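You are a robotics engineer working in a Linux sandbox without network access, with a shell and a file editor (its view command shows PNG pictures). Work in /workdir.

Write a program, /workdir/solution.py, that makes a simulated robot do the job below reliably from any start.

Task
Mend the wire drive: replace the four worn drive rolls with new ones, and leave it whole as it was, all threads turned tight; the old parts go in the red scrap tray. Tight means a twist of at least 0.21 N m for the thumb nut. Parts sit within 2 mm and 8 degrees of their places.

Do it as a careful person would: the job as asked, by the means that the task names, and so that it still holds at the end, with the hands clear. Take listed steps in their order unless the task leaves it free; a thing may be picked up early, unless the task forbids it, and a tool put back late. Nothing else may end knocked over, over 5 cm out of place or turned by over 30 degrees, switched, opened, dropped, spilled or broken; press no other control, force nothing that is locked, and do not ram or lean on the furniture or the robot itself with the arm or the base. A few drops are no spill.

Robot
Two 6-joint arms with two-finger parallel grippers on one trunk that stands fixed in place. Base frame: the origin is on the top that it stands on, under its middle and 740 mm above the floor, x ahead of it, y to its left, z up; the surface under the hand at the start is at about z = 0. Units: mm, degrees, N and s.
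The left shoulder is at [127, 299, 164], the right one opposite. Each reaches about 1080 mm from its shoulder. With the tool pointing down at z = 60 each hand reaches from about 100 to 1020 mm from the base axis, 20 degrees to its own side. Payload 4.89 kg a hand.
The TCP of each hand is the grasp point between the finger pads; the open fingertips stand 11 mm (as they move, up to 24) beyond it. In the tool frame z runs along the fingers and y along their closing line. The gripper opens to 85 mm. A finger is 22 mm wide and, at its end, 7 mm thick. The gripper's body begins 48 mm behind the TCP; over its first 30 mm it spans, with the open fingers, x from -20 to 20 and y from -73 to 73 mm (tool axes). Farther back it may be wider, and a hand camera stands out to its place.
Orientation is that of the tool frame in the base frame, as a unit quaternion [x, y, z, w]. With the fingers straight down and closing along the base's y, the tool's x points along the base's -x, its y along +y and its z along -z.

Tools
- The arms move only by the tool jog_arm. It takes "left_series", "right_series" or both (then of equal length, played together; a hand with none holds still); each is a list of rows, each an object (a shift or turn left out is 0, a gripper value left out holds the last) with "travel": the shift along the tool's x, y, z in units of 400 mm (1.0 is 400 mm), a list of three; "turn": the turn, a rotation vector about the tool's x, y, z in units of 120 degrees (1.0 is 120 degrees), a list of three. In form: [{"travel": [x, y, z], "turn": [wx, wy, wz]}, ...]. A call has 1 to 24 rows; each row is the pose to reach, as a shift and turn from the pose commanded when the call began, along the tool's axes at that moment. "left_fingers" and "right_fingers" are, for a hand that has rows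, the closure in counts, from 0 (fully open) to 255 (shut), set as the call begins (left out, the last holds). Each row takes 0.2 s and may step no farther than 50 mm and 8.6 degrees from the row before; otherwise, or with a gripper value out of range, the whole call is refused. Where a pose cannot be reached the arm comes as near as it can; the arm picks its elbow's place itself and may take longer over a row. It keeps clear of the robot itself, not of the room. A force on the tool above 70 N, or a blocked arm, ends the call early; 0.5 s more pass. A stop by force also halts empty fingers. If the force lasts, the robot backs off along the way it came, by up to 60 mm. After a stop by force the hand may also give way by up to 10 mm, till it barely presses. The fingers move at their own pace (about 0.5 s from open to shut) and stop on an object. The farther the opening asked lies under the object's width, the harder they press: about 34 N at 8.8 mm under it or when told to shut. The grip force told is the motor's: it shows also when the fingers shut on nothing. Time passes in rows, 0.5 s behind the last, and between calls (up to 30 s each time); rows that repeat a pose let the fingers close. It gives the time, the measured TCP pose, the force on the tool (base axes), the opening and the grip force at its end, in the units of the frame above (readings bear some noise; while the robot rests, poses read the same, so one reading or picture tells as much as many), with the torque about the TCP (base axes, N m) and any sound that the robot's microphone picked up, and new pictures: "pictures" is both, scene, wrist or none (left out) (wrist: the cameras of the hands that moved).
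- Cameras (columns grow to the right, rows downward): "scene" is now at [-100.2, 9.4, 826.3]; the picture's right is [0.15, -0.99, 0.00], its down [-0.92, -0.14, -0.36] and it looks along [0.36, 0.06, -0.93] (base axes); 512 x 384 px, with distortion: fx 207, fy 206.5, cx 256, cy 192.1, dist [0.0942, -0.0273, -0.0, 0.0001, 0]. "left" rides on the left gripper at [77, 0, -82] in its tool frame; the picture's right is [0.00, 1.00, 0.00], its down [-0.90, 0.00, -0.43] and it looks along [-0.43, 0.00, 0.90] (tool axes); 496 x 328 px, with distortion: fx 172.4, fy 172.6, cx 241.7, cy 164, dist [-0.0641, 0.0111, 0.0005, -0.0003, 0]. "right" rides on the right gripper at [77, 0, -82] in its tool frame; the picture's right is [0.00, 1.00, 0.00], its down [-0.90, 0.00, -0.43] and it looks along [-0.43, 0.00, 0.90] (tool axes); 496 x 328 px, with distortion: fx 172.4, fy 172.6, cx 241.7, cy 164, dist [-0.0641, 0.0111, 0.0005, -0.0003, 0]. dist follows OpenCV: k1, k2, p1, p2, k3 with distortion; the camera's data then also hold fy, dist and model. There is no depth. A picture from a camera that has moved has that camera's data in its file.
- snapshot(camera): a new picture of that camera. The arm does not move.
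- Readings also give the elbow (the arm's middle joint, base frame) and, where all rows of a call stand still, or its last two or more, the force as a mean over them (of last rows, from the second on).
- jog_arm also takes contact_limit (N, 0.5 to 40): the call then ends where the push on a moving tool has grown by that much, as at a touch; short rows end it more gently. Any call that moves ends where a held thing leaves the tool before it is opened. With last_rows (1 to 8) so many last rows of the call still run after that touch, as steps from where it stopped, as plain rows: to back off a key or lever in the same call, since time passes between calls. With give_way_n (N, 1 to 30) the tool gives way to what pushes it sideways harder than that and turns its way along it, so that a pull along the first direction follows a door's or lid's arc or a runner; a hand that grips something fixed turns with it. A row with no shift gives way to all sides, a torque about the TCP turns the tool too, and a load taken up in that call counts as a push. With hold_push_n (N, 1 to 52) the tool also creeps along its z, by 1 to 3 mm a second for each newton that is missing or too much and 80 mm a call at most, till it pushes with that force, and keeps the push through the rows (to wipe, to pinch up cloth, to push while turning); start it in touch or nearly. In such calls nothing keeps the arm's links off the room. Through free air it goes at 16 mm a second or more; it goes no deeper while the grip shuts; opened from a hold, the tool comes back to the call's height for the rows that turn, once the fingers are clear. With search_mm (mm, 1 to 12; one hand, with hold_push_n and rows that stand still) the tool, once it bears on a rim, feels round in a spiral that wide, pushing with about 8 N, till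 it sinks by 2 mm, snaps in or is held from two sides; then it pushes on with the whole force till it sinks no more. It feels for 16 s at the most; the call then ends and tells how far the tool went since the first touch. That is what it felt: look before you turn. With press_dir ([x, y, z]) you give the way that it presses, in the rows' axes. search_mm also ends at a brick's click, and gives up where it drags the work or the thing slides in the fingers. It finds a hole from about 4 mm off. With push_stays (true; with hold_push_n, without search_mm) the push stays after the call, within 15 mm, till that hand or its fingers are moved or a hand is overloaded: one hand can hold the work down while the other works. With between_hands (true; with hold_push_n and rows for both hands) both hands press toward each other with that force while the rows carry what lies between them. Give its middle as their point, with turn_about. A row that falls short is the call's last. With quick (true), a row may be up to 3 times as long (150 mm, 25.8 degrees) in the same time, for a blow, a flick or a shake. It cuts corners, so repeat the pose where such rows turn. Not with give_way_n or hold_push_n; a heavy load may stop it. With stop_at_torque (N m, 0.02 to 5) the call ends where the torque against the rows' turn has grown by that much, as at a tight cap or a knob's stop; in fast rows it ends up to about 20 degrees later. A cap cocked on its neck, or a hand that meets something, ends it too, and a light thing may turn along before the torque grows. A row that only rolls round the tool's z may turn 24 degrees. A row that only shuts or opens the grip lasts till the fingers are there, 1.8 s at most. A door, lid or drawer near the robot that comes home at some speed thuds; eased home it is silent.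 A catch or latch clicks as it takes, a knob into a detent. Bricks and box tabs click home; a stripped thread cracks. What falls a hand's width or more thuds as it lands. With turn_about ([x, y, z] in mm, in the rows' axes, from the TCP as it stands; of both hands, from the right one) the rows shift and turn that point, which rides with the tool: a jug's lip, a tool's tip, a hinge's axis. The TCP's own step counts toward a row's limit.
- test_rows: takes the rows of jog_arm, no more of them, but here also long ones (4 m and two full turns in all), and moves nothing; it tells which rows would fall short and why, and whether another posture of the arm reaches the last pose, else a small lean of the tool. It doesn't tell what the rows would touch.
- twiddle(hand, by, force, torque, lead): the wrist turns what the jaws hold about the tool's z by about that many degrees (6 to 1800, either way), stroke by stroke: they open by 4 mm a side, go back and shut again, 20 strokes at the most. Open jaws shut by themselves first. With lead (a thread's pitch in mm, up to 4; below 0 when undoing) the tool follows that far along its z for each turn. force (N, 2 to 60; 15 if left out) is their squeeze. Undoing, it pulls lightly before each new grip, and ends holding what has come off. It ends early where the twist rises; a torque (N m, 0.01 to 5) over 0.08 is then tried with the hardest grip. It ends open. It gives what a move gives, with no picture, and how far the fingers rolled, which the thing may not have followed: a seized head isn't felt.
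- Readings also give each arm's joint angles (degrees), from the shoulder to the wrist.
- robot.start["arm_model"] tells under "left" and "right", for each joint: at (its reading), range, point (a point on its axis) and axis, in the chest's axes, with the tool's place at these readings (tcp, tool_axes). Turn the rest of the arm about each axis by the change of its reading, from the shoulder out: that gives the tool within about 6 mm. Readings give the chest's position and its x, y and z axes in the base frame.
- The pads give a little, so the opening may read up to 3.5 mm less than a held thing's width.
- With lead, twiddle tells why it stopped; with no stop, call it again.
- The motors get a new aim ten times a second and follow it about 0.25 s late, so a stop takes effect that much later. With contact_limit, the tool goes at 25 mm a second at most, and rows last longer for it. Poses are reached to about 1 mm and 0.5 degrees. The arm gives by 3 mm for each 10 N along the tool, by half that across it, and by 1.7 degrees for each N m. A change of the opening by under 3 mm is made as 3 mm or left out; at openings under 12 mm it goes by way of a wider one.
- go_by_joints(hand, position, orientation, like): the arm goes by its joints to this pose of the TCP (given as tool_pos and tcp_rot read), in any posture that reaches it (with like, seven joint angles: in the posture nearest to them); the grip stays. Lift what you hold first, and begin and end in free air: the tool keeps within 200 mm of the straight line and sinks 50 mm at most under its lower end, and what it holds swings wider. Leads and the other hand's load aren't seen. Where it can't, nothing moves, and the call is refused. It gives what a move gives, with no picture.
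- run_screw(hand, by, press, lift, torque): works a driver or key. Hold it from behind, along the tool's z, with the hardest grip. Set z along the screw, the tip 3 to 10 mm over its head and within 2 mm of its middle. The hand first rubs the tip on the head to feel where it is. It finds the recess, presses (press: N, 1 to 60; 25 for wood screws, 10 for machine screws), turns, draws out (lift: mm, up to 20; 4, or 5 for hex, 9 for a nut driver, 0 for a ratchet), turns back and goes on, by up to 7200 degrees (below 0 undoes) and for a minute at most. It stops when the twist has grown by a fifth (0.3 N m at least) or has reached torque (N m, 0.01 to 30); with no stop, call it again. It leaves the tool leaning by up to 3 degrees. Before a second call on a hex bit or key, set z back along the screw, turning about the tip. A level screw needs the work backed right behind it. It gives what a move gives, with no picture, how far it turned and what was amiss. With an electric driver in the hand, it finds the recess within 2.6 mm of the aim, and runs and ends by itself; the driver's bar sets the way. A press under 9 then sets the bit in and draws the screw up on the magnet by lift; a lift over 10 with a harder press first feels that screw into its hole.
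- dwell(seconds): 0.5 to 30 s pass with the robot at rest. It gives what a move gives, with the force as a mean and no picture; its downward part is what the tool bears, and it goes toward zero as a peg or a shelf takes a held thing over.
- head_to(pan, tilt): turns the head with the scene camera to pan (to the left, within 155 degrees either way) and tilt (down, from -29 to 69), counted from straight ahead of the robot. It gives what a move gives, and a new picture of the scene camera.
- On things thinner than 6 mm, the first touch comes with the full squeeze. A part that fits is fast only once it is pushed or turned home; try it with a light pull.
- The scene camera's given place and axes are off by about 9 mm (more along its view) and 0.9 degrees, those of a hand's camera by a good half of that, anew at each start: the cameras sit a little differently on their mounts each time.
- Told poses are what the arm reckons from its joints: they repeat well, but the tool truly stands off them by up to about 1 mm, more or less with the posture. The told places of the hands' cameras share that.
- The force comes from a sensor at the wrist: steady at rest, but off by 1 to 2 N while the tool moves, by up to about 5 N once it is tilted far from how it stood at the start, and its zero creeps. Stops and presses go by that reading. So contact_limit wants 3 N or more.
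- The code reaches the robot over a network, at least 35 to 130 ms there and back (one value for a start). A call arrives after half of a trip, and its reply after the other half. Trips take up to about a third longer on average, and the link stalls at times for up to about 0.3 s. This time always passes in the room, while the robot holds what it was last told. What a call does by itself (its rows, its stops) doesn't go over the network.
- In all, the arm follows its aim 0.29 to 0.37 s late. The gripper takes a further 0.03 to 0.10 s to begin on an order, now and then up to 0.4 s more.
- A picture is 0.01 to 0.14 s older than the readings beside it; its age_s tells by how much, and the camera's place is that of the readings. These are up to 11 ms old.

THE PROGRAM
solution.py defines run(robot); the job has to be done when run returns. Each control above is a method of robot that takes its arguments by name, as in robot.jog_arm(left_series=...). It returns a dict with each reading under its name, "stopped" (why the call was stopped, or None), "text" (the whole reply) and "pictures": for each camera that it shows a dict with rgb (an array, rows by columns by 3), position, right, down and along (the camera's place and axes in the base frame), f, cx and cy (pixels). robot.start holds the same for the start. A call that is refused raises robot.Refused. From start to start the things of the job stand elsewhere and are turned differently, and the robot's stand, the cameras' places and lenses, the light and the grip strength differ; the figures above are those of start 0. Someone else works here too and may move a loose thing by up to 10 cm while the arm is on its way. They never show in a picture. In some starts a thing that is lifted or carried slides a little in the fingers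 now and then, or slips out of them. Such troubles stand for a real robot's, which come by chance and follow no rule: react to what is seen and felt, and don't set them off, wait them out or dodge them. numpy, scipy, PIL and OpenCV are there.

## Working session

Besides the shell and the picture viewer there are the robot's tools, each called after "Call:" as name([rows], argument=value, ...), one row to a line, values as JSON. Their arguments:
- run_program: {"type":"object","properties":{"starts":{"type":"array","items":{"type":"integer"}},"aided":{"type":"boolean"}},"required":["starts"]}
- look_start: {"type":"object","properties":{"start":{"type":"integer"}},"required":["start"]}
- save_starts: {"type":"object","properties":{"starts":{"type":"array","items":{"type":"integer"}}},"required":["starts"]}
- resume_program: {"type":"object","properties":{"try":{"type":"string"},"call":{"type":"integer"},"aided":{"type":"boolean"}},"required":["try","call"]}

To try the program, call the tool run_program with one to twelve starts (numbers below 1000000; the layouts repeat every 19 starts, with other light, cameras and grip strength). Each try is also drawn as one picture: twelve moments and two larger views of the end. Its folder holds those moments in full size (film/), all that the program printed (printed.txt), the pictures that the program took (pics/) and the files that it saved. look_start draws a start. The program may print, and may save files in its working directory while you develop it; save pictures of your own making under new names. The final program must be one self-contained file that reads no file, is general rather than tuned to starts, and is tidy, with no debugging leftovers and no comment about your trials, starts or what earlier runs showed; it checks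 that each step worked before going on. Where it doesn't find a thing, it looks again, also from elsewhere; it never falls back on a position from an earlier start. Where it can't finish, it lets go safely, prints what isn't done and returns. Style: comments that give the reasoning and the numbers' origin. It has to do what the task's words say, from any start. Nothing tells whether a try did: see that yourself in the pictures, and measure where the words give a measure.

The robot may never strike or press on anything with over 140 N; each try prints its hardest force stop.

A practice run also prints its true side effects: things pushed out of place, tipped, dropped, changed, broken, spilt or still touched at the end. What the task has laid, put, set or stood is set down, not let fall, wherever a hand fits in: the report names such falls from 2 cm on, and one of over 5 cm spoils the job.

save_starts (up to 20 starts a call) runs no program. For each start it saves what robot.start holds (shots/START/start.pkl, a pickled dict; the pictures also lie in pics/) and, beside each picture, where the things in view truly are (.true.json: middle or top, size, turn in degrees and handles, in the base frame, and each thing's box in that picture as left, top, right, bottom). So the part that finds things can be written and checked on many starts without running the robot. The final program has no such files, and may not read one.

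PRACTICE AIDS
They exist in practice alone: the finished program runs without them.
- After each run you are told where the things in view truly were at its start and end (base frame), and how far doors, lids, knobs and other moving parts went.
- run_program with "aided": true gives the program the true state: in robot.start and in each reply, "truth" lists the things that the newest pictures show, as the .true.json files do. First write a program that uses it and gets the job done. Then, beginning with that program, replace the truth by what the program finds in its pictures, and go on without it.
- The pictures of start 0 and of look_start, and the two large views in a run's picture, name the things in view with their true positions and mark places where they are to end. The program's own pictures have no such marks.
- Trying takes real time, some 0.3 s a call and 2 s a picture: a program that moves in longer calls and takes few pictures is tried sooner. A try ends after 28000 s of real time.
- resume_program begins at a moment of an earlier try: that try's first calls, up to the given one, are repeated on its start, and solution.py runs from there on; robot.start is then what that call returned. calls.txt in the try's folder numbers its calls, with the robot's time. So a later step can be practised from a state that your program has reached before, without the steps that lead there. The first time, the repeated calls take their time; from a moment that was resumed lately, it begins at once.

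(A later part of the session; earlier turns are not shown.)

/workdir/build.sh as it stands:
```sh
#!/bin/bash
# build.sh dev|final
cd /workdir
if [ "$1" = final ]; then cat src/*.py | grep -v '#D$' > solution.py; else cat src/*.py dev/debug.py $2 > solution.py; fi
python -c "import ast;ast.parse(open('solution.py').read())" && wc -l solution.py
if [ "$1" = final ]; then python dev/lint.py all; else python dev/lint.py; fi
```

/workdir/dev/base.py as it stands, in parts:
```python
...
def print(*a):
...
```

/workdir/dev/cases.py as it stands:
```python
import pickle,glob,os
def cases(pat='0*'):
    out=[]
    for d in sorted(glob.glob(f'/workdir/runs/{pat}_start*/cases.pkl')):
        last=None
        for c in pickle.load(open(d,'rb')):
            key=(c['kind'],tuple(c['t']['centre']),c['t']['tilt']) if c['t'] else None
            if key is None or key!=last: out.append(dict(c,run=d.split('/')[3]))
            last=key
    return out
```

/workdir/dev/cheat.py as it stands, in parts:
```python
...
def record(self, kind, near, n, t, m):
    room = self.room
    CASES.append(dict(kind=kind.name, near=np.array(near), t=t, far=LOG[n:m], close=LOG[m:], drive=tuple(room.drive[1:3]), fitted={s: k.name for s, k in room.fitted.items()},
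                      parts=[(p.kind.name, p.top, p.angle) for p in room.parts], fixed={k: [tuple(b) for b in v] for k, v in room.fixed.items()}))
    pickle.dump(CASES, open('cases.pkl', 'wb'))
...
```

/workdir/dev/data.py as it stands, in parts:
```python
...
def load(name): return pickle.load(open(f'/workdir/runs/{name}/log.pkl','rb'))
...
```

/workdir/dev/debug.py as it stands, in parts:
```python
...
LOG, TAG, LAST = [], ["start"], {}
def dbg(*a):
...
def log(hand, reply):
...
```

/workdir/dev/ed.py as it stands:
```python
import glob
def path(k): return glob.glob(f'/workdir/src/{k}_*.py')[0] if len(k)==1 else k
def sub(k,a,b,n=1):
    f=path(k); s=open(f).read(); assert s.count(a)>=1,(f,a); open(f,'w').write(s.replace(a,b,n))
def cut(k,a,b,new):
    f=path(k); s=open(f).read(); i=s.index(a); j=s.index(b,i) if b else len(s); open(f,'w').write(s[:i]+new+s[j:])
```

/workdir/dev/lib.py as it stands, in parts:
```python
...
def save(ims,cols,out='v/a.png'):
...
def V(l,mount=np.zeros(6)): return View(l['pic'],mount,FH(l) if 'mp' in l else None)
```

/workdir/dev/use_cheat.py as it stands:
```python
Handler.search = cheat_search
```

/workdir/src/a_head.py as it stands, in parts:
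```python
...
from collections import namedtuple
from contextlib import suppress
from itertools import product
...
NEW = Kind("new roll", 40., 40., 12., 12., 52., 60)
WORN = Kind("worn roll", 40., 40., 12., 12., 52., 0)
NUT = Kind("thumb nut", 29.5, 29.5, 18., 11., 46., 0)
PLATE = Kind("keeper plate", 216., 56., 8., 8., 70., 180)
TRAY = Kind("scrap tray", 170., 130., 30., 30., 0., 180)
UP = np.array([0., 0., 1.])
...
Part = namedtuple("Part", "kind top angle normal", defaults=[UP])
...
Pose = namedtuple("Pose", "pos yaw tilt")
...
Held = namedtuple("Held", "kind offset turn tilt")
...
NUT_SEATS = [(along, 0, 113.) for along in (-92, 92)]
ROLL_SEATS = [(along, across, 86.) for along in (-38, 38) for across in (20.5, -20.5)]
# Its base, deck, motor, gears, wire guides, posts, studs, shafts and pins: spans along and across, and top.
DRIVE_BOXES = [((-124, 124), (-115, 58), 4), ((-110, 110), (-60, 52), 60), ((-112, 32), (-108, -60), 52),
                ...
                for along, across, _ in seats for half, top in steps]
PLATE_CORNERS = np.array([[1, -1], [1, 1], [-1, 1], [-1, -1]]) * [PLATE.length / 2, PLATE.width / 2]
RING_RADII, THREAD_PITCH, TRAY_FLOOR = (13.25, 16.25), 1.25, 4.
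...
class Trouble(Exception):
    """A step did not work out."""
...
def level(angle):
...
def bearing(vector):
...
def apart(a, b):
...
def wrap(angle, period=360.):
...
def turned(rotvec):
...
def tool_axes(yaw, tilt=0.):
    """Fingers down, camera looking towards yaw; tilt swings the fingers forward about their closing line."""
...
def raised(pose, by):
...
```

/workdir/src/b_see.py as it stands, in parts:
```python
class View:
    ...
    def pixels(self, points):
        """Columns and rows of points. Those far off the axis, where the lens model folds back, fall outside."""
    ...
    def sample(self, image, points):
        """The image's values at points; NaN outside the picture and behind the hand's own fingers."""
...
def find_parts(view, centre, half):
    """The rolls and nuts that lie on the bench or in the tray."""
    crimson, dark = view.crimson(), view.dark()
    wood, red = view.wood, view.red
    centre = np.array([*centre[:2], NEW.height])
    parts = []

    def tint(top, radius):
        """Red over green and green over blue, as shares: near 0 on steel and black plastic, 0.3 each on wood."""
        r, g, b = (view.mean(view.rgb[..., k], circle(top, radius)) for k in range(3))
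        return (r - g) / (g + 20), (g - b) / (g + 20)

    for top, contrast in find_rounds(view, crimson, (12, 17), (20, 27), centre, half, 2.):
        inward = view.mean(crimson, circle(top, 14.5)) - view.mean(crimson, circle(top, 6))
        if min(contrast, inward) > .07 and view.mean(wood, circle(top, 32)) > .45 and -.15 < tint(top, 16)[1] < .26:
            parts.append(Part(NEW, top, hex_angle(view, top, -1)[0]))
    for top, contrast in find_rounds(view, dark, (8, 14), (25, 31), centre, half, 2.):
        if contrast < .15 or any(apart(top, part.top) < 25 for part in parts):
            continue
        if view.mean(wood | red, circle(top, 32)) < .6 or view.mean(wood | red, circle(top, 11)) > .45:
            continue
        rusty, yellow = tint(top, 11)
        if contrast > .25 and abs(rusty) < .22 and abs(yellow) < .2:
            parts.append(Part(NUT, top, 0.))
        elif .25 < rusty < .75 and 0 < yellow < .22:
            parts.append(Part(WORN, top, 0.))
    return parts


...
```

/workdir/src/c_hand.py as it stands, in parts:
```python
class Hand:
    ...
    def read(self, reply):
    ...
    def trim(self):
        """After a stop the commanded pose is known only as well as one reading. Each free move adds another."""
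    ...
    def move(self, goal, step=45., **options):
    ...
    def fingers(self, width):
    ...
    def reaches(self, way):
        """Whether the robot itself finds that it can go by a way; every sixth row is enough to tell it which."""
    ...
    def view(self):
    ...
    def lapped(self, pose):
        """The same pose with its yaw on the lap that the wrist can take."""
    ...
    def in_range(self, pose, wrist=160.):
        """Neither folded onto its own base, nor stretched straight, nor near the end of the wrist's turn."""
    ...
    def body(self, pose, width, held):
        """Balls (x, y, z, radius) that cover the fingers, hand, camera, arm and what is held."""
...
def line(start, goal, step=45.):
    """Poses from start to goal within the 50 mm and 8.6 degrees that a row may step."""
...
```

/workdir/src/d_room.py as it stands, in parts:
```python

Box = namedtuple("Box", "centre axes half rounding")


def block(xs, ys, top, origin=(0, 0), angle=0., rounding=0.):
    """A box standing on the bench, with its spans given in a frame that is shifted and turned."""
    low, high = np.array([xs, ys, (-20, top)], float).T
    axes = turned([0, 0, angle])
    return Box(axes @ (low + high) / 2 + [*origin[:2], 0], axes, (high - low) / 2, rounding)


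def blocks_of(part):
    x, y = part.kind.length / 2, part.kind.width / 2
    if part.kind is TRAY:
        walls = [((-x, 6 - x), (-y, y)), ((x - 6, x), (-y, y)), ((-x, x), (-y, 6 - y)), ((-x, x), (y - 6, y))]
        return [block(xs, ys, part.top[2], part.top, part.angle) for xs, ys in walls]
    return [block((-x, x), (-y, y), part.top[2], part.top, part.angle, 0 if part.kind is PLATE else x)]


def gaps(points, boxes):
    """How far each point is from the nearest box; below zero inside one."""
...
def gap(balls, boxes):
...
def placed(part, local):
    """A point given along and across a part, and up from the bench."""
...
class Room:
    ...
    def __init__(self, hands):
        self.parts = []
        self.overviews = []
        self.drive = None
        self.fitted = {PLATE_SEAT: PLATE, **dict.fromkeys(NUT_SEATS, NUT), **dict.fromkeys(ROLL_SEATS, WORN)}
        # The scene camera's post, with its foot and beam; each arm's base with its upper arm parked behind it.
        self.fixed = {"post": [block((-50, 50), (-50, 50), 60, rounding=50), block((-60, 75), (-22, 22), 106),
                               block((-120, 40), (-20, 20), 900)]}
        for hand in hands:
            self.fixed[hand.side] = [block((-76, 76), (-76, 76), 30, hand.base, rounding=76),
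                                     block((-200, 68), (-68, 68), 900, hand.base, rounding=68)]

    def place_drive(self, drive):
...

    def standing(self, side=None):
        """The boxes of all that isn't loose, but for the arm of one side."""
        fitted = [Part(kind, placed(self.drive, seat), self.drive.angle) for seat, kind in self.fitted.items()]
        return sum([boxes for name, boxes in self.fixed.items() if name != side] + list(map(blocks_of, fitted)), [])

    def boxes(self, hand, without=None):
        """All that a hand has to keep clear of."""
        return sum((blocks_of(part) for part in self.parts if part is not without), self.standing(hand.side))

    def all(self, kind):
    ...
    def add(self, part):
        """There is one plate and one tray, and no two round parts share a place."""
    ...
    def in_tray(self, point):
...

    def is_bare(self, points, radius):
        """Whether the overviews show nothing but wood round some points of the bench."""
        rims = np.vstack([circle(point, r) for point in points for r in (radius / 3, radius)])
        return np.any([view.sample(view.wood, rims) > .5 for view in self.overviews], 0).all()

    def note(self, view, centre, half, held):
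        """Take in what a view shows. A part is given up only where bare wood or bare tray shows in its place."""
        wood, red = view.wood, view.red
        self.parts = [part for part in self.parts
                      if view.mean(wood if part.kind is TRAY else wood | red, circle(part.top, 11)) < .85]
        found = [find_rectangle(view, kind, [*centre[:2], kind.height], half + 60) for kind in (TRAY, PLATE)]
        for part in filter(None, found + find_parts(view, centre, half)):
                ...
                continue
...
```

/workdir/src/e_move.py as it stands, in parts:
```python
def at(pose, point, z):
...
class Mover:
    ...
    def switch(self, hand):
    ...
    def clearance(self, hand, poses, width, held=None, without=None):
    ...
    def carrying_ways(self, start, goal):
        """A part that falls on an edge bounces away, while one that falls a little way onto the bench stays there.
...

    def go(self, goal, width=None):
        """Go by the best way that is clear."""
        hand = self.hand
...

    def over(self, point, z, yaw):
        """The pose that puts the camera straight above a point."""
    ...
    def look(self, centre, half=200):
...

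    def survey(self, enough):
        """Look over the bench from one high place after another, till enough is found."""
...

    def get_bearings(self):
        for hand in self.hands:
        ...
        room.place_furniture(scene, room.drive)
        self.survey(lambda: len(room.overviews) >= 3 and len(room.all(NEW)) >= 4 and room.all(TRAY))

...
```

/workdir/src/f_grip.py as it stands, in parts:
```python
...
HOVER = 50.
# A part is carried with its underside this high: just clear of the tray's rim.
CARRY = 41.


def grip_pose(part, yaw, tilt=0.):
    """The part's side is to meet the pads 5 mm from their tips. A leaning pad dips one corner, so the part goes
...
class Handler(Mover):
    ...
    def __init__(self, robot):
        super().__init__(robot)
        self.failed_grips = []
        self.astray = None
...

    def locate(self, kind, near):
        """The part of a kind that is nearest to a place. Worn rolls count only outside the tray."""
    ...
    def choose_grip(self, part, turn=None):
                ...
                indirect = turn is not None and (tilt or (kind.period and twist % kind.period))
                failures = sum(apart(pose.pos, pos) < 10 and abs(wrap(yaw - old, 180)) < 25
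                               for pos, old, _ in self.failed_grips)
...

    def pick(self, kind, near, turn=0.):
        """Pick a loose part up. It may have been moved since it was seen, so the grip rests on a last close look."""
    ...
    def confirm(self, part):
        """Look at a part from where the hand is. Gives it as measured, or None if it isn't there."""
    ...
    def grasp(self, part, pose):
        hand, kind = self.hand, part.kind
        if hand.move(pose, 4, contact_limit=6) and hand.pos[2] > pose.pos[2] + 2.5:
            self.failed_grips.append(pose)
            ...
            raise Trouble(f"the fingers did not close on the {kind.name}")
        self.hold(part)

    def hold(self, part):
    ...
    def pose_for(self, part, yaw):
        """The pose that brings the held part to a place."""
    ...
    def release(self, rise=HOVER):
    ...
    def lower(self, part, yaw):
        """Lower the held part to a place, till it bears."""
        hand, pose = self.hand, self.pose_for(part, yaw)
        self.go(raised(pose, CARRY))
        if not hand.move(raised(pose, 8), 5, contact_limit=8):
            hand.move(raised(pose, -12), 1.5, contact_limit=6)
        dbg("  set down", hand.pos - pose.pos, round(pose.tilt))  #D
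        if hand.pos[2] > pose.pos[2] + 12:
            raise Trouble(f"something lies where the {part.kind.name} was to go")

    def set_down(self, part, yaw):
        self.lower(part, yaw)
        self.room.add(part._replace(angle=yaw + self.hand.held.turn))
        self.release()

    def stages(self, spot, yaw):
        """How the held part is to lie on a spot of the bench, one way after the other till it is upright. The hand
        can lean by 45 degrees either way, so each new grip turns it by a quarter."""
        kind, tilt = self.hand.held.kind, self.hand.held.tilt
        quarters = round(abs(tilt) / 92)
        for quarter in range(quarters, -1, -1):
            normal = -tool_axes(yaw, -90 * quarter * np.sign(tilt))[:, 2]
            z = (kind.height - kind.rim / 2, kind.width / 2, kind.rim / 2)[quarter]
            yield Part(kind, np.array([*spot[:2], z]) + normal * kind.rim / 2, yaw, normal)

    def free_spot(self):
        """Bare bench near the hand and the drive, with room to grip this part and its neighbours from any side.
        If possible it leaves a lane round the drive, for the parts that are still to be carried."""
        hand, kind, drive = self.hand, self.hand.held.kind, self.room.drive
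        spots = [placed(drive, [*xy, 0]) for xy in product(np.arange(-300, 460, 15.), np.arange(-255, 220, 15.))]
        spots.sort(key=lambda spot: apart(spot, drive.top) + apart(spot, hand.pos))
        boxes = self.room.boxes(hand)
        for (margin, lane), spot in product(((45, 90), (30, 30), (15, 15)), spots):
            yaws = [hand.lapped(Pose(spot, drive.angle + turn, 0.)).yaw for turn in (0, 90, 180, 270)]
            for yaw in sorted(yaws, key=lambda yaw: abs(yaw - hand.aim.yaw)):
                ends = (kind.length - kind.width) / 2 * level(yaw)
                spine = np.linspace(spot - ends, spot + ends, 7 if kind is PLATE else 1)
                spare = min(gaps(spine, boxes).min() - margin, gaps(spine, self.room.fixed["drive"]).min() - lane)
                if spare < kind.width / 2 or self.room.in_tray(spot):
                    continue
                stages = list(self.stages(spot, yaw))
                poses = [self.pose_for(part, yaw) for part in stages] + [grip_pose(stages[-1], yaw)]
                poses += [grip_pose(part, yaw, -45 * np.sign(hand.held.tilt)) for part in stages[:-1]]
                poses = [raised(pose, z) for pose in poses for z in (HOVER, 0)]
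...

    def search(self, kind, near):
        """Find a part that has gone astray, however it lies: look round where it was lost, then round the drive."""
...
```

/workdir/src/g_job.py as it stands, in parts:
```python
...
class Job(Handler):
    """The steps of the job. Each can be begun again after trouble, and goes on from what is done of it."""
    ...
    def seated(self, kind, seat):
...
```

```bash
cd /workdir; cat > dev/tr.sh <<'E'
#!/bin/bash
for s in /workdir/runs/$1_*; do echo == $(basename $s) $(grep -E "^  nut " $s/dbg.txt | tr -s ' ' | tr '\n' ';'); grep -E "DROP|LIES|TROUBLE|SKIP|Error|stray|WRONG" $s/dbg.txt | uniq -c -w 40 | cut -c5-150; done
E
chmod +x dev/tr.sh; dev/tr.sh 017
```

```text
== 017_start0 nut 0.33 [-0.79 -0.08 -0. ]; nut 0.27 [-0.6 0.54 -0. ];
== 017_start1
  1 TROUBLE the right arm fell short [130.  279.8  32. ] 500.4
  1 TROUBLE the right arm fell short [130.2 280.   32. ] 512.4
  1 TROUBLE the right arm fell short [130.4 279.9  32.1] 524.2
  1 TROUBLE the right arm fell short [129.9 280.6  32.1] 535.8
  1 TROUBLE the right arm fell short [130.1 280.1  32.2] 547.6
  1 TROUBLE the right arm fell short [130.2 280.1  32. ] 559.6
  1 TROUBLE the right arm fell short [130.1 280.   32. ] 571.6
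  1 TROUBLE the right arm fell short [130.7 280.   31.9] 583.4
  1 TROUBLE the right arm fell short [130.3 280.7  32.1] 595.1
  1 TROUBLE the right arm fell short [130.5 280.   32.2] 606.9
  1 TROUBLE the right arm fell short [130.1 280.2  31.9] 619.0
== 017_start10 nut 0.36 [-0.55 -0.06 -0. ]; nut 0.39 [-0.54 0.15 -0. ];
  1 TROUBLE the right arm stopped in row 4 (right hand): the held thing left the tool; the commanded pose is now the measured one [299.9 257.9 150
  1 LIES thumb nut [300.0, 243.0, 9.0] tilt 0 from drive [ -0. 173.] flew 15
  1   stray thumb nut [300.  243.   12.5] [0. 0. 1.]
== 017_start11 nut 0.29 [-0.88 0.09 -0. ]; nut 0.33 [-0.74 -0.07 -0. ];
  1 TROUBLE the left arm stopped in row 9 (left hand): the held thing left the tool; the commanded pose is now the measured one [231.1 -35.1 130.6
  1 LIES new roll [215.0, -25.0, 6.0] tilt 0 from drive [-85.   5.] flew 19
  1   stray new roll [215. -25.   6.] [0. 0. 1.]
== 017_start13 nut 0.32 [-0.51 -0.1 -0. ]; nut 0.26 [-0.96 0.1 -0. ];
  1 TROUBLE the right arm stopped in row 3 (right hand): the held thing left the tool; the commanded pose is now the measured one [158.4 288.6  66
  1 LIES new roll [203.0, 313.0, 6.0] tilt 0 from drive [-47. 193.] flew 51
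  1   stray new roll [203. 313.   6.] [0. 0. 1.]
  1 TROUBLE the right arm stopped in row 4 (right hand): the held thing left the tool; the commanded pose is now the measured one [ 70.1 255.3  66
  1 LIES new roll [69.0, 258.0, 6.0] tilt 0 from drive [-181.  138.] flew 3
  1   stray new roll [105. 298.   6.] [0. 0. 1.]
== 017_start14 nut 0.31 [-0.78 0.3 -0. ]; nut 0.32 [-0.45 0.27 -0. ];
  1 TROUBLE the right arm stopped in row 4 (right hand): the held thing left the tool; the commanded pose is now the measured one [188.6 -23.1 148
  1 LIES thumb nut [185.0, -23.0, 9.0] tilt 0 from drive [-115.  -92.] flew 4
  1   stray thumb nut [185.  -23.   12.5] [0. 0. 1.]
  1 TROUBLE the right arm stopped in row 5 (right hand): the held thing left the tool; the commanded pose is now the measured one [184.2 221.8  64
  1 LIES new roll [174.0, 270.0, 6.0] tilt 0 from drive [-126.  201.] flew 49
  1   stray new roll [174. 270.   6.] [0. 0. 1.]
== 017_start15 nut 0.29 [-0.46 0.1 -0. ]; nut 0.27 [-0.35 -0.1 0. ];
  1 TROUBLE the right arm stopped in row 14 (right hand): the held thing left the tool; the commanded pose is now the measured one [208.5 225.  13
  1 LIES keeper plate [210.0, 235.0, 4.0] tilt 0 from drive [-89. 265.] flew 10
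  1   stray keeper plate [210. 235.   4.] [0. 0. 1.]
== 017_start16 nut 0.31 [-0.96 -0.02 -0. ]; nut 0.43 [-0.44 0.14 -0. ];
== 017_start2 nut 0.37 [-0.61 -0.11 -0. ]; nut 0.34 [-0.89 0.09 -0. ];
  1 TROUBLE the right arm stopped in row 4 (right hand): the held thing left the tool; the commanded pose is now the measured one [177.9 158.6  65
  1 LIES new roll [178.0, 158.0, 6.0] tilt 0 from drive [-122.   88.] flew 1
  1   stray new roll [178. 158.   6.] [0. 0. 1.]
== 017_start5
  1 TROUBLE the right arm stopped in row 7 (right hand): the held thing left the tool; the commanded pose is now the measured one [135.5  -0.1  42
  1 LIES thumb nut [136.0, 0.0, 9.0] tilt 0 from drive [-164.   30.] flew 1
  1   stray thumb nut [136.    0.   12.5] [0. 0. 1.]
  1 TROUBLE the right arm stopped in row 7 (right hand): the held thing left the tool; the commanded pose is now the measured one [300.  -30.1 131
  1 LIES keeper plate [300.0, -30.0, 91.0] tilt 0 from drive [-0.  0.] flew 0
  1   stray keeper plate [300. -30.  91.] [0. 0. 1.]
  1 TROUBLE the left arm stopped in row 4 (left hand): the held thing left the tool; the commanded pose is now the measured one [279.8 -67.7 130.9
  1 LIES new roll [218.0, -68.0, 6.0] tilt 180 from drive [-82. -38.] flew 62
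  1   stray new roll [218. -68.   6.] [-0. -0. -1.]
 10 TROUBLE there is no free spot for the new roll [217.9 -67.8  65.8] 930.0
== 017_start6
  1 TROUBLE the right arm stopped in row 9 (right hand): the held thing left the tool; the commanded pose is now the measured one [300.2 120.  139
  1 LIES keeper plate [300.0, 120.0, 91.0] tilt 0 from drive [-0. -0.] flew 0
  1   stray keeper plate [300. 120.  91.] [0. 0. 1.]
  1 TROUBLE the right arm stopped in row 7 (right hand): the held thing left the tool; the commanded pose is now the measured one [321.1  81.7 122
  1 LIES worn roll [320.0, 82.0, 80.0] tilt 0 from drive [ 20. -38.] flew 1
  1   stray worn roll [320.  82.  80.] [0. 0. 1.]
  1 TROUBLE the right arm stopped in row 4 (right hand): the held thing left the tool; the commanded pose is now the measured one [183.4 157.9 131
  1 LIES worn roll [176.0, 161.0, 6.0] tilt 0 from drive [-124.   41.] flew 8
  1   stray worn roll [176. 161.   6.] [0. 0. 1.]
  1 TROUBLE there is no clear way [320.5  81.8 143.2] 906.6
  1 TROUBLE there is no clear way [280.1 158.1 143.9] 966.5
  1 TROUBLE there is no clear way [279.7 158.4 189.3] 973.2
  4 TROUBLE there is no clear way [279.8 158.4 189.3] 976.7
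  1 TROUBLE there is no clear way [279.7 158.3 189.2] 991.7
  4 TROUBLE there is no clear way [279.8 158.4 189.2] 995.1
== 017_start8 nut 0.28 [-0.21 -0.08 -0. ]; nut 0.34 [-0.77 0.3 -0. ];
  1 TROUBLE the right arm stopped in row 3 (right hand): the held thing left the tool; the commanded pose is now the measured one [182.6  81.4 130
  1 LIES new roll [184.0, 85.0, 6.0] tilt 0 from drive [-116.  -35.] flew 4
  1   stray new roll [184.  85.   6.] [0. 0. 1.]
```

```bash
cd /workdir
grep -n -B5 -m1 "TROUBLE" runs/017_start1/dbg.txt | cut -c1-1100; echo; grep -n -B4 "no clear way" runs/017_start6/dbg.txt | cut -c1-200 | head -50
```

```text
58-  go r [(250, 161, 149, 209), (130, 280, 149, 180), (130, 280, 72, 180)] 0 [14.9, 32.3]
59-  pic 18 [130.1 280.1  72.1] [('thumb', [130.0, 280.0, 49.0], -88.0, [30.0, 30.0, 18.0])]
60-  parts [('n', 198, 338, 30), ('t', 85, 190, 0), ('n', 107, 80, 26), ('n', 274, 242, 21), ('n', 370, 340, 17), ('s', 197, -155, 35)]
61-  go r [(130, 280, 72, 180)] 0 [32.3, 32.3]
62-STOP [130.  279.8  32. ] -74.4, 242.0, 722.7] | left_tcp_rot: [0.707, 0.707, -0.002, 0.0] | left_ft_force: [-0.3, -1.3, -0.3] | left_ft_torque: [0.17, -0.06, 0.01] | left_grip_width: 85.1 | left_grasp_force: 0.0 | left_joint angles: [89.8, -4.2, 0.0, 20.3, 16.2, 89.8, -0.2] | left_elbow: [52.9, 451.3, 588.0] | right_tool_pos: [130.0, 279.8, 32.0] | right_tcp_rot: [1.0, -0.003, 0.001, 0.003] | right_ft_force: [-0.1, -0.3, 1.0] | right_ft_torque: [0.02, -0.02, 0.01] | right_grip_width: 30.0 | right_grasp_force: 42.9 | right_joint angles: [73.4, 39.0, 0.0, 85.1, 123.9, 90.2, -106.3] | right_elbow: [129.9, -161.9, 494.1] | right hand out of reach, approached as far as the arm can: row 8 (row 8: the arm would meet the robot's body; short by 4.0 mm and 0.0 degrees) | right joints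 allow a turn about the tool's z of: [130.0, 0.0] | chest position: [0.1, 0.2, 163.9] | chest axes: [[1.0, 0.0, 0.0], [0.0, 1.0, 0.0], [0.0, 0.0, 1.0]] | head pan, tilt: [0.0, 66.0]
63:TROUBLE the right arm fell short [130.  279.8  32. ] 500.4

243-  measure new roll [320.58  82.35  86.2   -1.09  -0.51] 1.0
244-STEP fit ['new roll', (38, 20.5, 86.0)] 907
245-  grip right 119 [297.52 445.27  27.1 ] -40 -15 87
246-  go r [(298, 445, 77, -40)] -15 [29.4, 15.0]
247:TROUBLE there is no clear way [320.5  81.8 143.2] 906.6
--
286-  measure new roll [279.5  158.32  86.48   0.58  -0.53] 1.0
287-STEP fit ['new roll', (38, -20.5, 86.0)] 966
288-  grip right 156 [485.02 387.4   27.55] -14 30 71
289-  go r [(485, 387, 78, -14)] 30 [30.1, 7.1]
290:TROUBLE there is no clear way [280.1 158.1 143.9] 966.5
291-STEP fit ['new roll', (38, -20.5, 86.0)] 973
292-  grip right 156 [485.02 387.4   27.55] -14 30 71
293-  go r [(485, 387, 78, -14)] 30 [65.4, 5.6]
294:TROUBLE there is no clear way [279.7 158.4 189.3] 973.2
295-STEP fit ['new roll', (38, -20.5, 86.0)] 977
296-  grip right 156 [485.02 387.4   27.55] -14 30 71
297-  go r [(485, 387, 78, -14)] 30 [66.6, 3.1]
298:TROUBLE there is no clear way [279.8 158.4 189.3] 976.7
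299-STEP fit ['new roll', (38, -20.5, 86.0)] 981
300-  grip right 156 [485.02 387.4   27.55] -14 30 71
301-  go r [(485, 387, 78, -14)] 30 [68.2, 1.8]
302:TROUBLE there is no clear way [279.8 158.4 189.3] 980.8
303-STEP fit ['new roll', (38, -20.5, 86.0)] 985
304-  grip right 156 [485.02 387.4   27.55] -14 30 71
305-  go r [(485, 387, 78, -14)] 30 [70.5, 2.4]
306:TROUBLE there is no clear way [279.8 158.4 189.3] 984.8
307-STEP fit ['new roll', (38, -20.5, 86.0)] 988
308-  grip right 156 [485.02 387.4   27.55] -14 30 71
309-  go r [(485, 387, 78, -14)] 30 [72.2, 3.6]
310:TROUBLE there is no clear way [279.8 158.5 189.3] 988.2
311-STEP fit ['new roll', (38, -20.5, 86.0)] 992
312-  grip right 156 [485.02 387.4   27.55] -14 30 71
313-  go r [(485, 387, 78, -14)] 30 [72.2, 3.6]
314:TROUBLE there is no clear way [279.7 158.3 189.2] 991.7
315-STEP fit ['new roll', (38, -20.5, 86.0)] 995
316-  grip right 156 [485.02 387.4   27.55] -14 30 71
317-  go r [(485, 387, 78, -14)] 30 [72.1, 3.6]
318:TROUBLE there is no clear way [279.8 158.4 189.2] 995.1
319-STEP fit ['new roll', (38, -20.5, 86.0)] 998
320-  grip right 156 [485.02 387.4   27.55] -14 30 71
321-  go r [(485, 387, 78, -14)] 30 [72.1, 3.6]
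322:TROUBLE there is no clear way [279.8 158.4 189.2] 998.5
323-STEP fit ['new roll', (38, -20.5, 86.0)] 1002
324-  grip right 156 [485.02 387.4   27.55] -14 30 71
325-  go r [(485, 387, 78, -14)] 30 [72.1, 3.6]
326:TROUBLE there is no clear way [279.8 158.4 189.2] 1002.0
327-STEP fit ['new roll', (38, -20.5, 86.0)] 1006
328-  grip right 156 [485.02 387.4   27.55] -14 30 71
329-  go r [(485, 387, 78, -14)] 30 [72.1, 3.6]
```

View /workdir/runs/017_start5/film.png

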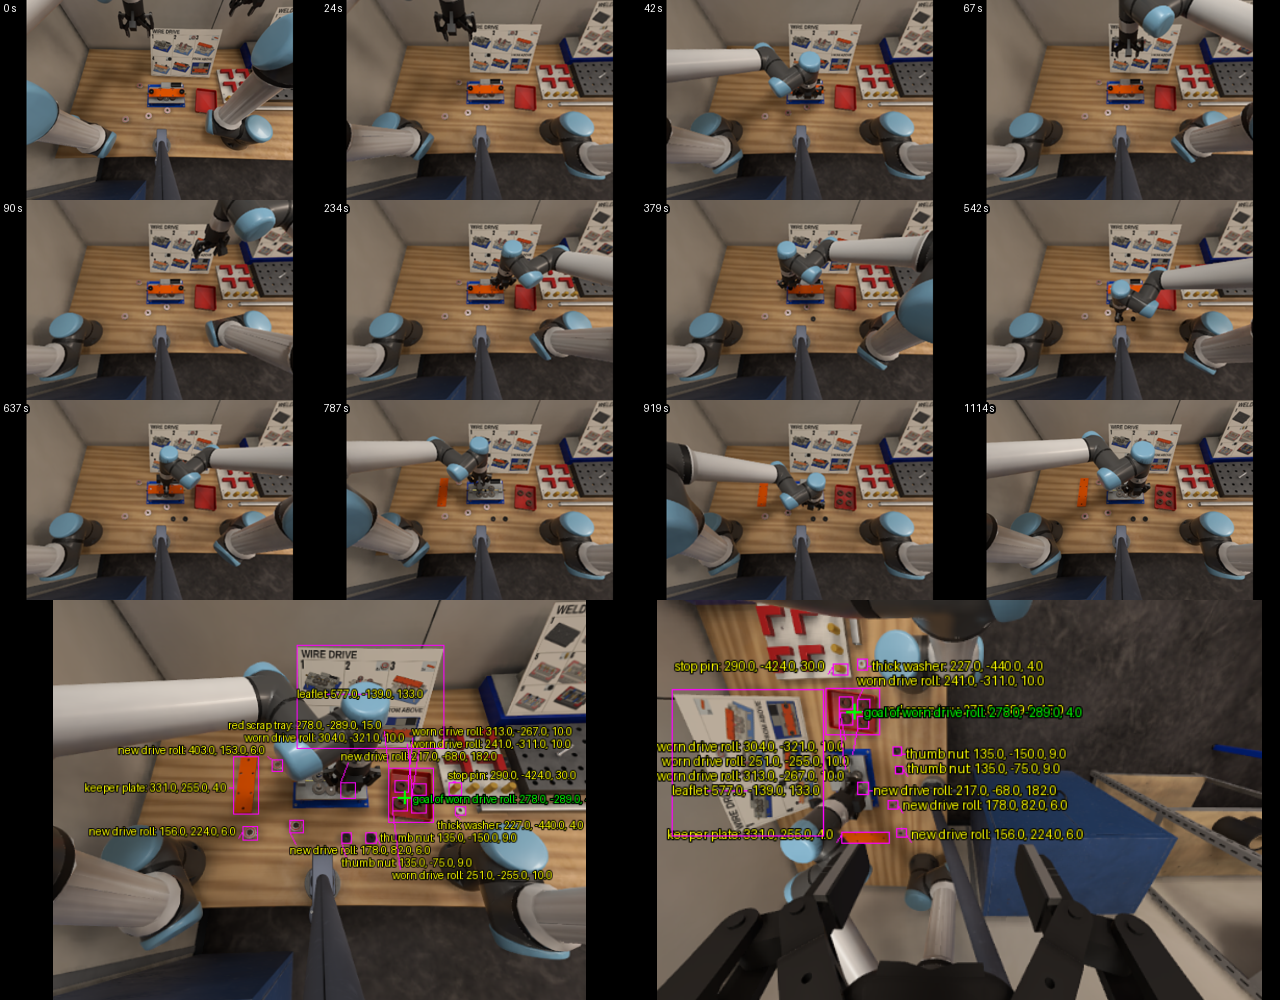

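```bash
cd /workdir && cat > dev/t12.py <<'E'
exec(open('/workdir/dev/lib.py').read())
best=[]
for s in (0,2,8,10,11,14,15,16):
    L=pickle.load(open(f'runs/017_start{s}/log.pkl','rb'))
    D=[t['centre'] for l in L for t in l.get('truth') or [] if t['name']=='keeper plate'][0]
    for i,l in enumerate(L):
        if 'mp' not in l: continue
        v=V(l,l['mount']); p=np.array([D[0],D[1],25.]); uv=v.pixels(p); r=v.eye-p
        if 60<uv[0]<430 and 30<uv[1]<260 and np.isfinite(v.sample(v.wood,p[None]))[0]:
            best.append((r[2]/np.hypot(*r[:2]),bearing(r),s,i,v,uv))
best.sort(key=lambda b:b[0]); ims=[];got=[]
for e,b,s,i,v,uv in best:
    if all(abs(wrap(b-g))>25 for g in got):
        got.append(b); print(round(e,2),round(b),s,i)
        ims.append(cv2.resize(cv2.getRectSubPix(v.rgb,(240,160),tuple(map(float,uv))),(600,400),interpolation=cv2.INTER_CUBIC)[::-1,::-1]*1.3)
    if len(ims)==4: break
save(ims,2)
E
python dev/t12.py
```

```text
0.72 -105 14 36
0.81 166 11 65
0.9 128 14 53
0.98 -163 11 33
```

View /workdir/v/a.png

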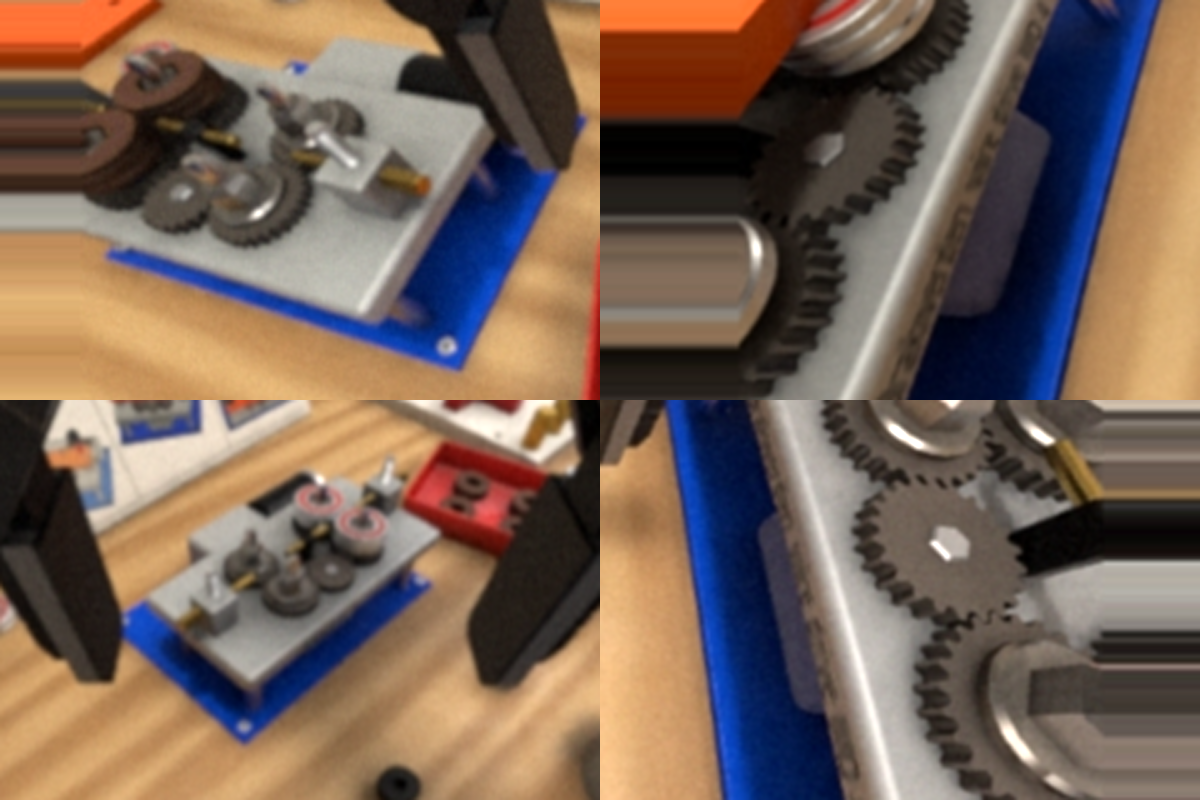

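```bash
cd /workdir && cat > /tmp/e.py <<'E'
import sys; sys.path.insert(0,'dev')
from ed import *
cut('a','# Its base, deck','PLATE_CORNERS','''# Its base, underside, front legs, deck, motor, gears, wire guides, posts, studs, shafts and pins, as spans.
DRIVE_BOXES = [((-124, 124), (-115, 58), 4), ((-106, 106), (-60, 30), 50), ((-106, -94), (30, 48), 50),
               ((94, 106), (30, 48), 50), ((-110, 110), (-60, 52), (48, 60)), ((-112, 32), (-108, -60), 50),
               ((-60, 60), (-43, 48), (50, 74)), ((-124, 124), (-3, 3), (77, 83))]
DRIVE_BOXES += [((along - half, along + half), (across - half, across + half), top)
                for seats, steps in ((NUT_SEATS, ((12, 87), (4, 106))), (ROLL_SEATS, ((9, 86), (3, 94))))
                for along, across, _ in seats for half, top in steps]
''')
cut('d','def block(xs','    axes = turned([0, 0, angle])','''def block(xs, ys, zs, origin=(0, 0), angle=0., rounding=0.):
    """A box by its spans in a frame that is shifted and turned. With just a top for zs, it stands on the bench."""
    low, high = np.array([xs, ys, (-20, zs) if np.isscalar(zs) else zs], float).T
''')
sub('d','''    return [block((-x, x), (-y, y), part.top[2], part.top''','''    zs = part.top[2] - part.kind.height - 4, part.top[2]
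    return [block((-x, x), (-y, y), zs, part.top''')
sub('d','''        self.overviews = []
''','''        self.bare = np.zeros(BENCH.shape[:2], bool)
''')
sub('d','''Box = namedtuple("Box", "centre axes half rounding")
''','''Box = namedtuple("Box", "centre axes half rounding")
# The bench within the arms' reach, as a grid of points.
CELL = 5.
BENCH = np.stack(np.meshgrid(np.arange(0, 750, CELL), np.arange(-500, 750, CELL), [0.], indexing="ij"), -1)[:, :, 0]
''')
cut('d','    def is_bare(','    def note(','''    def bare_spots(self, kind, angle, margin, lane):
        """Where a part can lie at an angle on what was seen to be wood, with a margin to other things and a lane
        round the drive."""
        wood = ndimage.distance_transform_edt(np.pad(self.bare, 1))[1:-1, 1:-1] * CELL
        spots = BENCH[::3, ::3].reshape(-1, 3)
        for shift in np.unique(np.linspace(-.5, .5, 7) * (kind.length - kind.width)):
            points = spots + shift * level(angle)
            spare = [ndimage.map_coordinates(wood, (points - BENCH[0, 0])[:, :2].T / CELL, order=1) - 15,
                     gaps(points, self.boxes()) - margin, gaps(points, self.fixed["drive"]) - lane]
            spots = spots[np.min(spare, 0) > kind.width / 2]
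        return [spot for spot in spots if not self.in_tray(spot)]

''')
sub('d','''    def boxes(self, hand, without=None):
        """All that a hand has to keep clear of."""
        return sum((blocks_of(part) for part in self.parts if part is not without), self.standing(hand.side))''','''    def boxes(self, hand=None, without=None):
        """All that a hand has to keep clear of."""
        return sum((blocks_of(part) for part in self.parts if part is not without), self.standing(hand))''')
cut('d','    def standing(','    def boxes(','''    def seated(self):
        return [Part(kind, placed(self.drive, seat), self.drive.angle) for seat, kind in self.fitted.items()]

    def standing(self, hand=None):
        """The boxes of all that isn't loose, but for one hand's own arm."""
        fixed = [boxes for owner, boxes in self.fixed.items() if owner is not hand]
        return sum(fixed + [blocks_of(part) for part in self.seated()], [])

''')
sub('d','''            self.fixed[hand.side] = [block((-76, 76), (-76, 76), 30, hand.base, rounding=76),
                                     block(''','''            self.fixed[hand] = [block((-76, 76), (-76, 76), 30, hand.base, rounding=76),
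                                block(''')
sub('d','''        wood, red = view.wood, view.red
''','''        wood, red = view.wood, view.red
        self.bare |= view.sample(wood, BENCH) > .5
''')
cut('e','    def go(self, goal','    def over(self','''    def way_to(self, goal, width=None):
        """The best way that is clear, or None."""
        hand = self.hand
        start, goal = hand.aim, hand.lapped(goal)
        boxes, widest = self.room.boxes(hand), max(hand.width, width or 0)

        def room_at(pose):
            return gap(hand.body(pose, widest, hand.held), boxes) if hand.in_range(pose, 172) else -50.

        def is_clear(way, slack):
            # 10 mm to spare, but less next to an end that has less itself.
            return all(room_at(pose) + slack > min(10, *(room + .1 * apart(pose.pos, end.pos) for end, room in ends))
                       for a, b in zip([start] + way, way) for pose in line(a, b, 10.)) and hand.reaches(way)

        ends = [(pose, room_at(pose)) for pose in (start, goal)]
        ways = self.carrying_ways(start, goal) if hand.held else self.ways(start, goal)
        return next((way for slack, way in product((1, 8), ways) if is_clear(way, slack)), None)

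    def go(self, goal, width=None):
        hand, way = self.hand, self.way_to(goal, width)
        dbg("  go", hand.side[0], [(*p.pos.round().astype(int).tolist(), round(p.yaw)) for p in way or [goal]], round(goal.tilt))  #D
        if not way:
            raise Trouble("there is no clear way")
        for pose in way:
            if pose is way[-1] or np.linalg.norm(pose.pos - hand.aim.pos) + abs(pose.yaw - hand.aim.yaw) > 1:
                hand.move(pose, width=width)
                hand.trim()

    def go_to_first(self, poses):
        """Go to the first of some poses that has room round it, with empty fingers opened out of the picture."""
        hand = self.hand
        for pose in poses:
            if self.clearance(hand, [pose], 85, hand.held) > 10 and hand.reaches([at(pose, pose.pos, 200), pose]):
                with suppress(Trouble):
                    self.go(pose, None if hand.held else 85)
                    return True
        return False

''')
cut('e','    def survey(','    def get_bearings','''    def survey(self, enough, least=1):
        """Look over the bench from one high place after another, till enough is found."""
        for spot in (-200, 0), (0, 110), (250, 50), (150, -170), (-120, -150), (-200, 130), (400, -50), (250, 160):
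            spot = placed(self.room.drive, [*spot, 0])
            if self.go_to_first(self.over(spot, 320, yaw) for yaw in (0, 90, -90, 180)):
                self.look(spot, 380)
                least -= 1
                if least <= 0 and enough():
                    return True
        return False

''')
sub('e','lambda: len(room.overviews) >= 3 and len(room.all(NEW)) >= 4 and room.all(TRAY))','lambda: len(room.all(NEW)) >= 4 and room.all(TRAY), least=4)')
sub('f','self.failed_grips = []','self.failures = []')
cut('f','    def locate(','    def locate(','''    @contextmanager
    def attempt(self, pose):
        """A pose at which trouble comes up is remembered, so that the next try goes another way."""
        self.failures.append((self.hand, pose))
        yield
        self.failures.pop()

    def bad_record(self, hand, pose):
        """A cost for each failure at the same place, the higher the more alike the poses are."""
        return sum(40 * (hand is other) + 40 * (pose.tilt == tilt) + 100 * (abs(wrap(pose.yaw - yaw, 180)) < 25)
                   for other, (pos, yaw, tilt) in self.failures if np.linalg.norm(pose.pos - pos) < 30)

''')
cut('f','                failures = sum(','    def pick(','''                cost = (100 * bool(indirect) + abs(tilt) + 50 * (hand is not self.hand) + self.bad_record(hand, pose)
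                        + 3 * max(15 - room, 0) + 50 * max(2 - room, 0) + abs(pose.yaw - self.hand.aim.yaw) / 10)
                options.append((cost, hand, pose))
        for cost, hand, pose in sorted(options, key=lambda option: option[0]):
            self.switch(hand)
            way = [raised(hand.aim, 100), raised(pose, 150), raised(pose, -3)]
            if hand.reaches(way) and self.way_to(raised(pose, HOVER), kind.opening):
                dbg("  grip", hand.side, round(cost), pose.pos, round(pose.yaw), pose.tilt, len(options))  #D
                return pose
            dbg("  unreachable", hand.side, round(cost), pose.pos, round(pose.yaw), pose.tilt)  #D
        raise Trouble(f"no hand can get at the {kind.name}")

''')
cut('f','        if hand.move(pose, 4, contact_limit=6) and','        self.hold(part)','''        with self.attempt(pose):
            if hand.move(pose, 4, contact_limit=6) and hand.pos[2] > pose.pos[2] + 2.5:
                raise Trouble(f"the fingers met something on their way round the {kind.name}")
            # 10 mm under the part's width gives the full squeeze; the pads then give by up to 3.5 mm.
            hand.fingers(kind.width - 10)
            dbg("  grasp", kind.name, hand.pos - pose.pos, hand.width)  #D
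            if abs(hand.width - kind.width) > 4.5:
                raise Trouble(f"the fingers did not close on the {kind.name}")
''')
cut('f','        self.go(raised(pose, CARRY))\n        if not hand.move(raised(pose, 8)','    def search(','''        self.go(raised(pose, CARRY))
        with self.attempt(pose):
            if not hand.move(raised(pose, 8), 5, contact_limit=8):
                hand.move(raised(pose, -OVERRUN), 1.5, contact_limit=6)
            dbg("  set down", hand.pos - pose.pos, round(pose.tilt))  #D
            if hand.pos[2] > pose.pos[2] + 12:
                raise Trouble(f"something lies where the {part.kind.name} was to go")

    def set_down(self, part, yaw):
        self.lower(part, yaw)
        self.room.add(part._replace(angle=yaw + self.hand.held.turn))
        self.release()

    def next_lie(self, spot, yaw):
        """How the held part is to be laid on a spot (flat or on its rim), and the grip that follows. The hand can
        lean by 45 degrees either way, and each new grip brings the part that much nearer to upright."""
        kind, tilt = self.hand.held.kind, self.hand.held.tilt
        quarters, sense = round(abs(tilt) / 92), np.sign(tilt)
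        normal = -tool_axes(yaw, -90 * quarters * sense)[:, 2]
        z = (kind.height - kind.rim / 2, kind.width / 2, kind.rim / 2)[quarters]
        part = Part(kind, np.array([*spot[:2], z]) + normal * kind.rim / 2, yaw, normal)
        return part, grip_pose(part, yaw, sense * max(abs(tilt) - 90 * quarters - 45, -45) if quarters else 0.)

    def free_spot(self):
        """Bare bench near the hand and the drive, with room to grip this part and its neighbours from any side.
        If possible it leaves a lane round the drive, for the parts that are still to be carried."""
        hand, kind, drive = self.hand, self.hand.held.kind, self.room.drive
        for margin, lane, turn in (45, 90, 90), (30, 30, 30), (15, 15, 15):
            options = [hand.lapped(Pose(spot, angle + half, 0.)) for angle in drive.angle + np.arange(0, 180, turn)
                       for spot in self.room.bare_spots(kind, angle, margin, lane) for half in (0, 180)]
            options.sort(key=lambda o: apart(o.pos, drive.top) + apart(o.pos, hand.pos) + abs(o.yaw - hand.aim.yaw) / 5)
            for spot, yaw, _ in options:
                part, regrip = self.next_lie(spot, yaw)
                poses = [self.pose_for(part, yaw), regrip]
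                if self.bad_record(hand, poses[0]) > 40 or self.clearance(hand, poses, kind.opening) < margin / 3 + 5:
                    continue
                way = [raised(pose, z) for pose in poses for z in (130, -OVERRUN)]
                if hand.reaches(way) and self.way_to(raised(poses[0], CARRY)):
                    return spot, yaw
        raise Trouble(f"there is no free spot for the {kind.name}")

    def go_to_free_spot(self):
        """Things may have been moved meanwhile, so the spot is chosen again after a look from close by."""
        spot, yaw = self.free_spot()
        for _ in range(3):
            self.go(raised(self.pose_for(self.next_lie(spot, yaw)[0], yaw), CARRY))
            self.look(spot)
            planned = spot
            spot, yaw = self.free_spot()
            if apart(spot, planned) < 70:
                break
        return spot, yaw

    def put_aside(self):
        """Set the held part down upright on the bench, and see that it stays so. Gives where."""
        hand, kind = self.hand, self.hand.held.kind
        spot, yaw = self.go_to_free_spot()
        part, regrip = self.next_lie(spot, yaw)
        self.astray = kind, spot
        if part.normal[2] < .5:
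            self.lower(part, yaw)
            self.release(8)
            hand.move(raised(regrip, 10))
            self.grasp(part, regrip)
            hand.move(raised(regrip, CARRY), 15)
            return self.put_aside()
        self.set_down(part, yaw)
        self.go(raised(regrip, HOVER))
        if not self.confirm(part):
            raise Trouble(f"the {kind.name} doesn't lie as it was set down")
        self.astray = None
        return spot

''')
sub('f','CARRY = 41.\n','CARRY = 41.\n# A part is lowered till it bears, by this much more at most than it should need.\nOVERRUN = 12.\n')
sub('a','import suppress','import contextmanager, suppress')
sub('dev/cheat.py','for k, v in room.fixed.items()}','for k, v in [(getattr(k, "side", k), v) for k, v in room.fixed.items()]}')
E
python /tmp/e.py && ./build.sh dev "dev/cheat.py dev/use_cheat.py"
cat > dev/sim.py <<'E'
exec(open('/workdir/dev/lib.py').read())
from cases import cases
KIND={k.name:k for k in (NEW,WORN,NUT,PLATE,TRAY)}
LOG=[];TAG=['']
class FR:
    start=pickle.load(open('/workdir/shots/0/start.pkl','rb'))
def job_of(c,bare=False):
    j=Job(FR); r=j.room
    r.place_drive(Part(PLATE,*c['drive'])); r.fitted={s:KIND[k] for s,k in c['fitted'].items()}
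    for k in ('walls','leaflet'):
        if k in c['fixed']: r.fixed[k]=[Box(*b) for b in c['fixed'][k]]
    r.parts=[Part(KIND[k],t,a) for k,t,a in c['parts']]
    for h in j.hands: h.reaches=lambda way:True; h.drive=r.drive
    j.switch=lambda h:setattr(j,'hand',h)
    j.hand=j.hands[c['far'][0]['side']=='right']
    if bare:
        for l in pickle.load(open(f"/workdir/runs/{c['run']}/log.pkl",'rb'))[13:40]:
            v=V(l,l['mount']); r.bare|=v.sample(v.wood,BENCH)>.5
    return j
E
cat > dev/t13.py <<'E'
exec(open('/workdir/dev/sim.py').read())
seen=set()
for c in cases('017'):
    if c['run'] in seen or c['kind']!='new roll': continue
    seen.add(c['run']); j=job_of(c,True)
    for h in j.hands:
        j.hand=h; h.aim=h.lapped(Pose(placed(j.room.drive,[0,90,66]),0.,0.)); h.pos=h.aim.pos; h.width=40; out=[]
        for tilt in (180,135,90,45,-180,-135):
            h.held=Held(NEW,np.array([0,0,17.])+6*tool_axes(0,tilt).T@UP,0,tilt); t=time.time()
            try: s,y=j.free_spot(); out.append((int(s[0]),int(s[1]),round(y),round(time.time()-t)))
            except Trouble: out.append(('NO',round(time.time()-t)))
        print(c['run'],h.side,out,flush=True)
E
python dev/t13.py; nproc
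```

```text
1496 solution.py
undefined suspects search
undefined fit_stray search
017_start11 left [(75, 115, 0, 0), (75, 115, -180, 0), (75, 115, 0, 0), (60, 115, -180, 0), (75, 115, -180, 0), (75, 115, 0, 0)]
017_start11 right [(60, -110, 0, 0), (75, -140, 0, 0), (60, -110, 0, 0), (75, -140, 0, 0), (75, -140, 0, 0), (60, -110, 0, 0)]
017_start13 left [(75, 145, -180, 0), (75, 130, 0, 0), (75, 130, -180, 0), (75, 145, 0, 0), (75, 145, 0, 0), (75, 145, -180, 2)]
017_start13 right [(45, 205, 0, 0), (60, -140, 0, 0), (45, 205, 0, 0), (60, -140, 0, 0), (60, -140, 0, 0), (45, 205, 0, 0)]
017_start14 left [(60, 115, 0, 0), (60, 115, -180, 0), (60, 115, 0, 0), (45, 145, 0, 0), (60, 115, -180, 0), (60, 115, 0, 0)]
017_start14 right [(60, 190, 0, 0), (90, 220, 180, 0), (90, 220, 0, 0), (90, 235, 180, 0), (60, 190, 180, 0), (90, 220, 0, 0)]
017_start2 left [(120, 115, -180, 0), (120, 115, 0, 0), (120, 115, -180, 0), (120, 130, 0, 0), (120, 115, 0, 0), (90, 115, 0, 3)]
017_start2 right [(105, -110, 0, 0), (135, -110, 0, 0), (135, -110, 0, 0), (135, -110, 0, 0), (135, -110, 0, 0), (135, -110, 0, 0)]
017_start5 left [(90, 115, 0, 0), (105, 130, 0, 0), (90, 115, 0, 0), (105, 130, 0, 1), (105, 130, 0, 0), (90, 115, 0, 0)]
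017_start5 right [(60, -110, 0, 0), (60, -110, 180, 0), (60, -110, 0, 0), (45, -140, 0, 0), (60, -110, 180, 0), (60, -110, 0, 0)]
017_start8 left [(60, 115, 0, 0), (60, 145, 0, 0), (60, 115, 0, 0), (60, 145, 0, 0), (60, 145, 0, 0), (60, 115, 0, 0)]
017_start8 right [(60, 190, 0, 0), (60, 190, 180, 0), (60, 190, 0, 0), (45, 205, 180, 0), (60, 190, 180, 0), (60, 190, 0, 0)]
2
```

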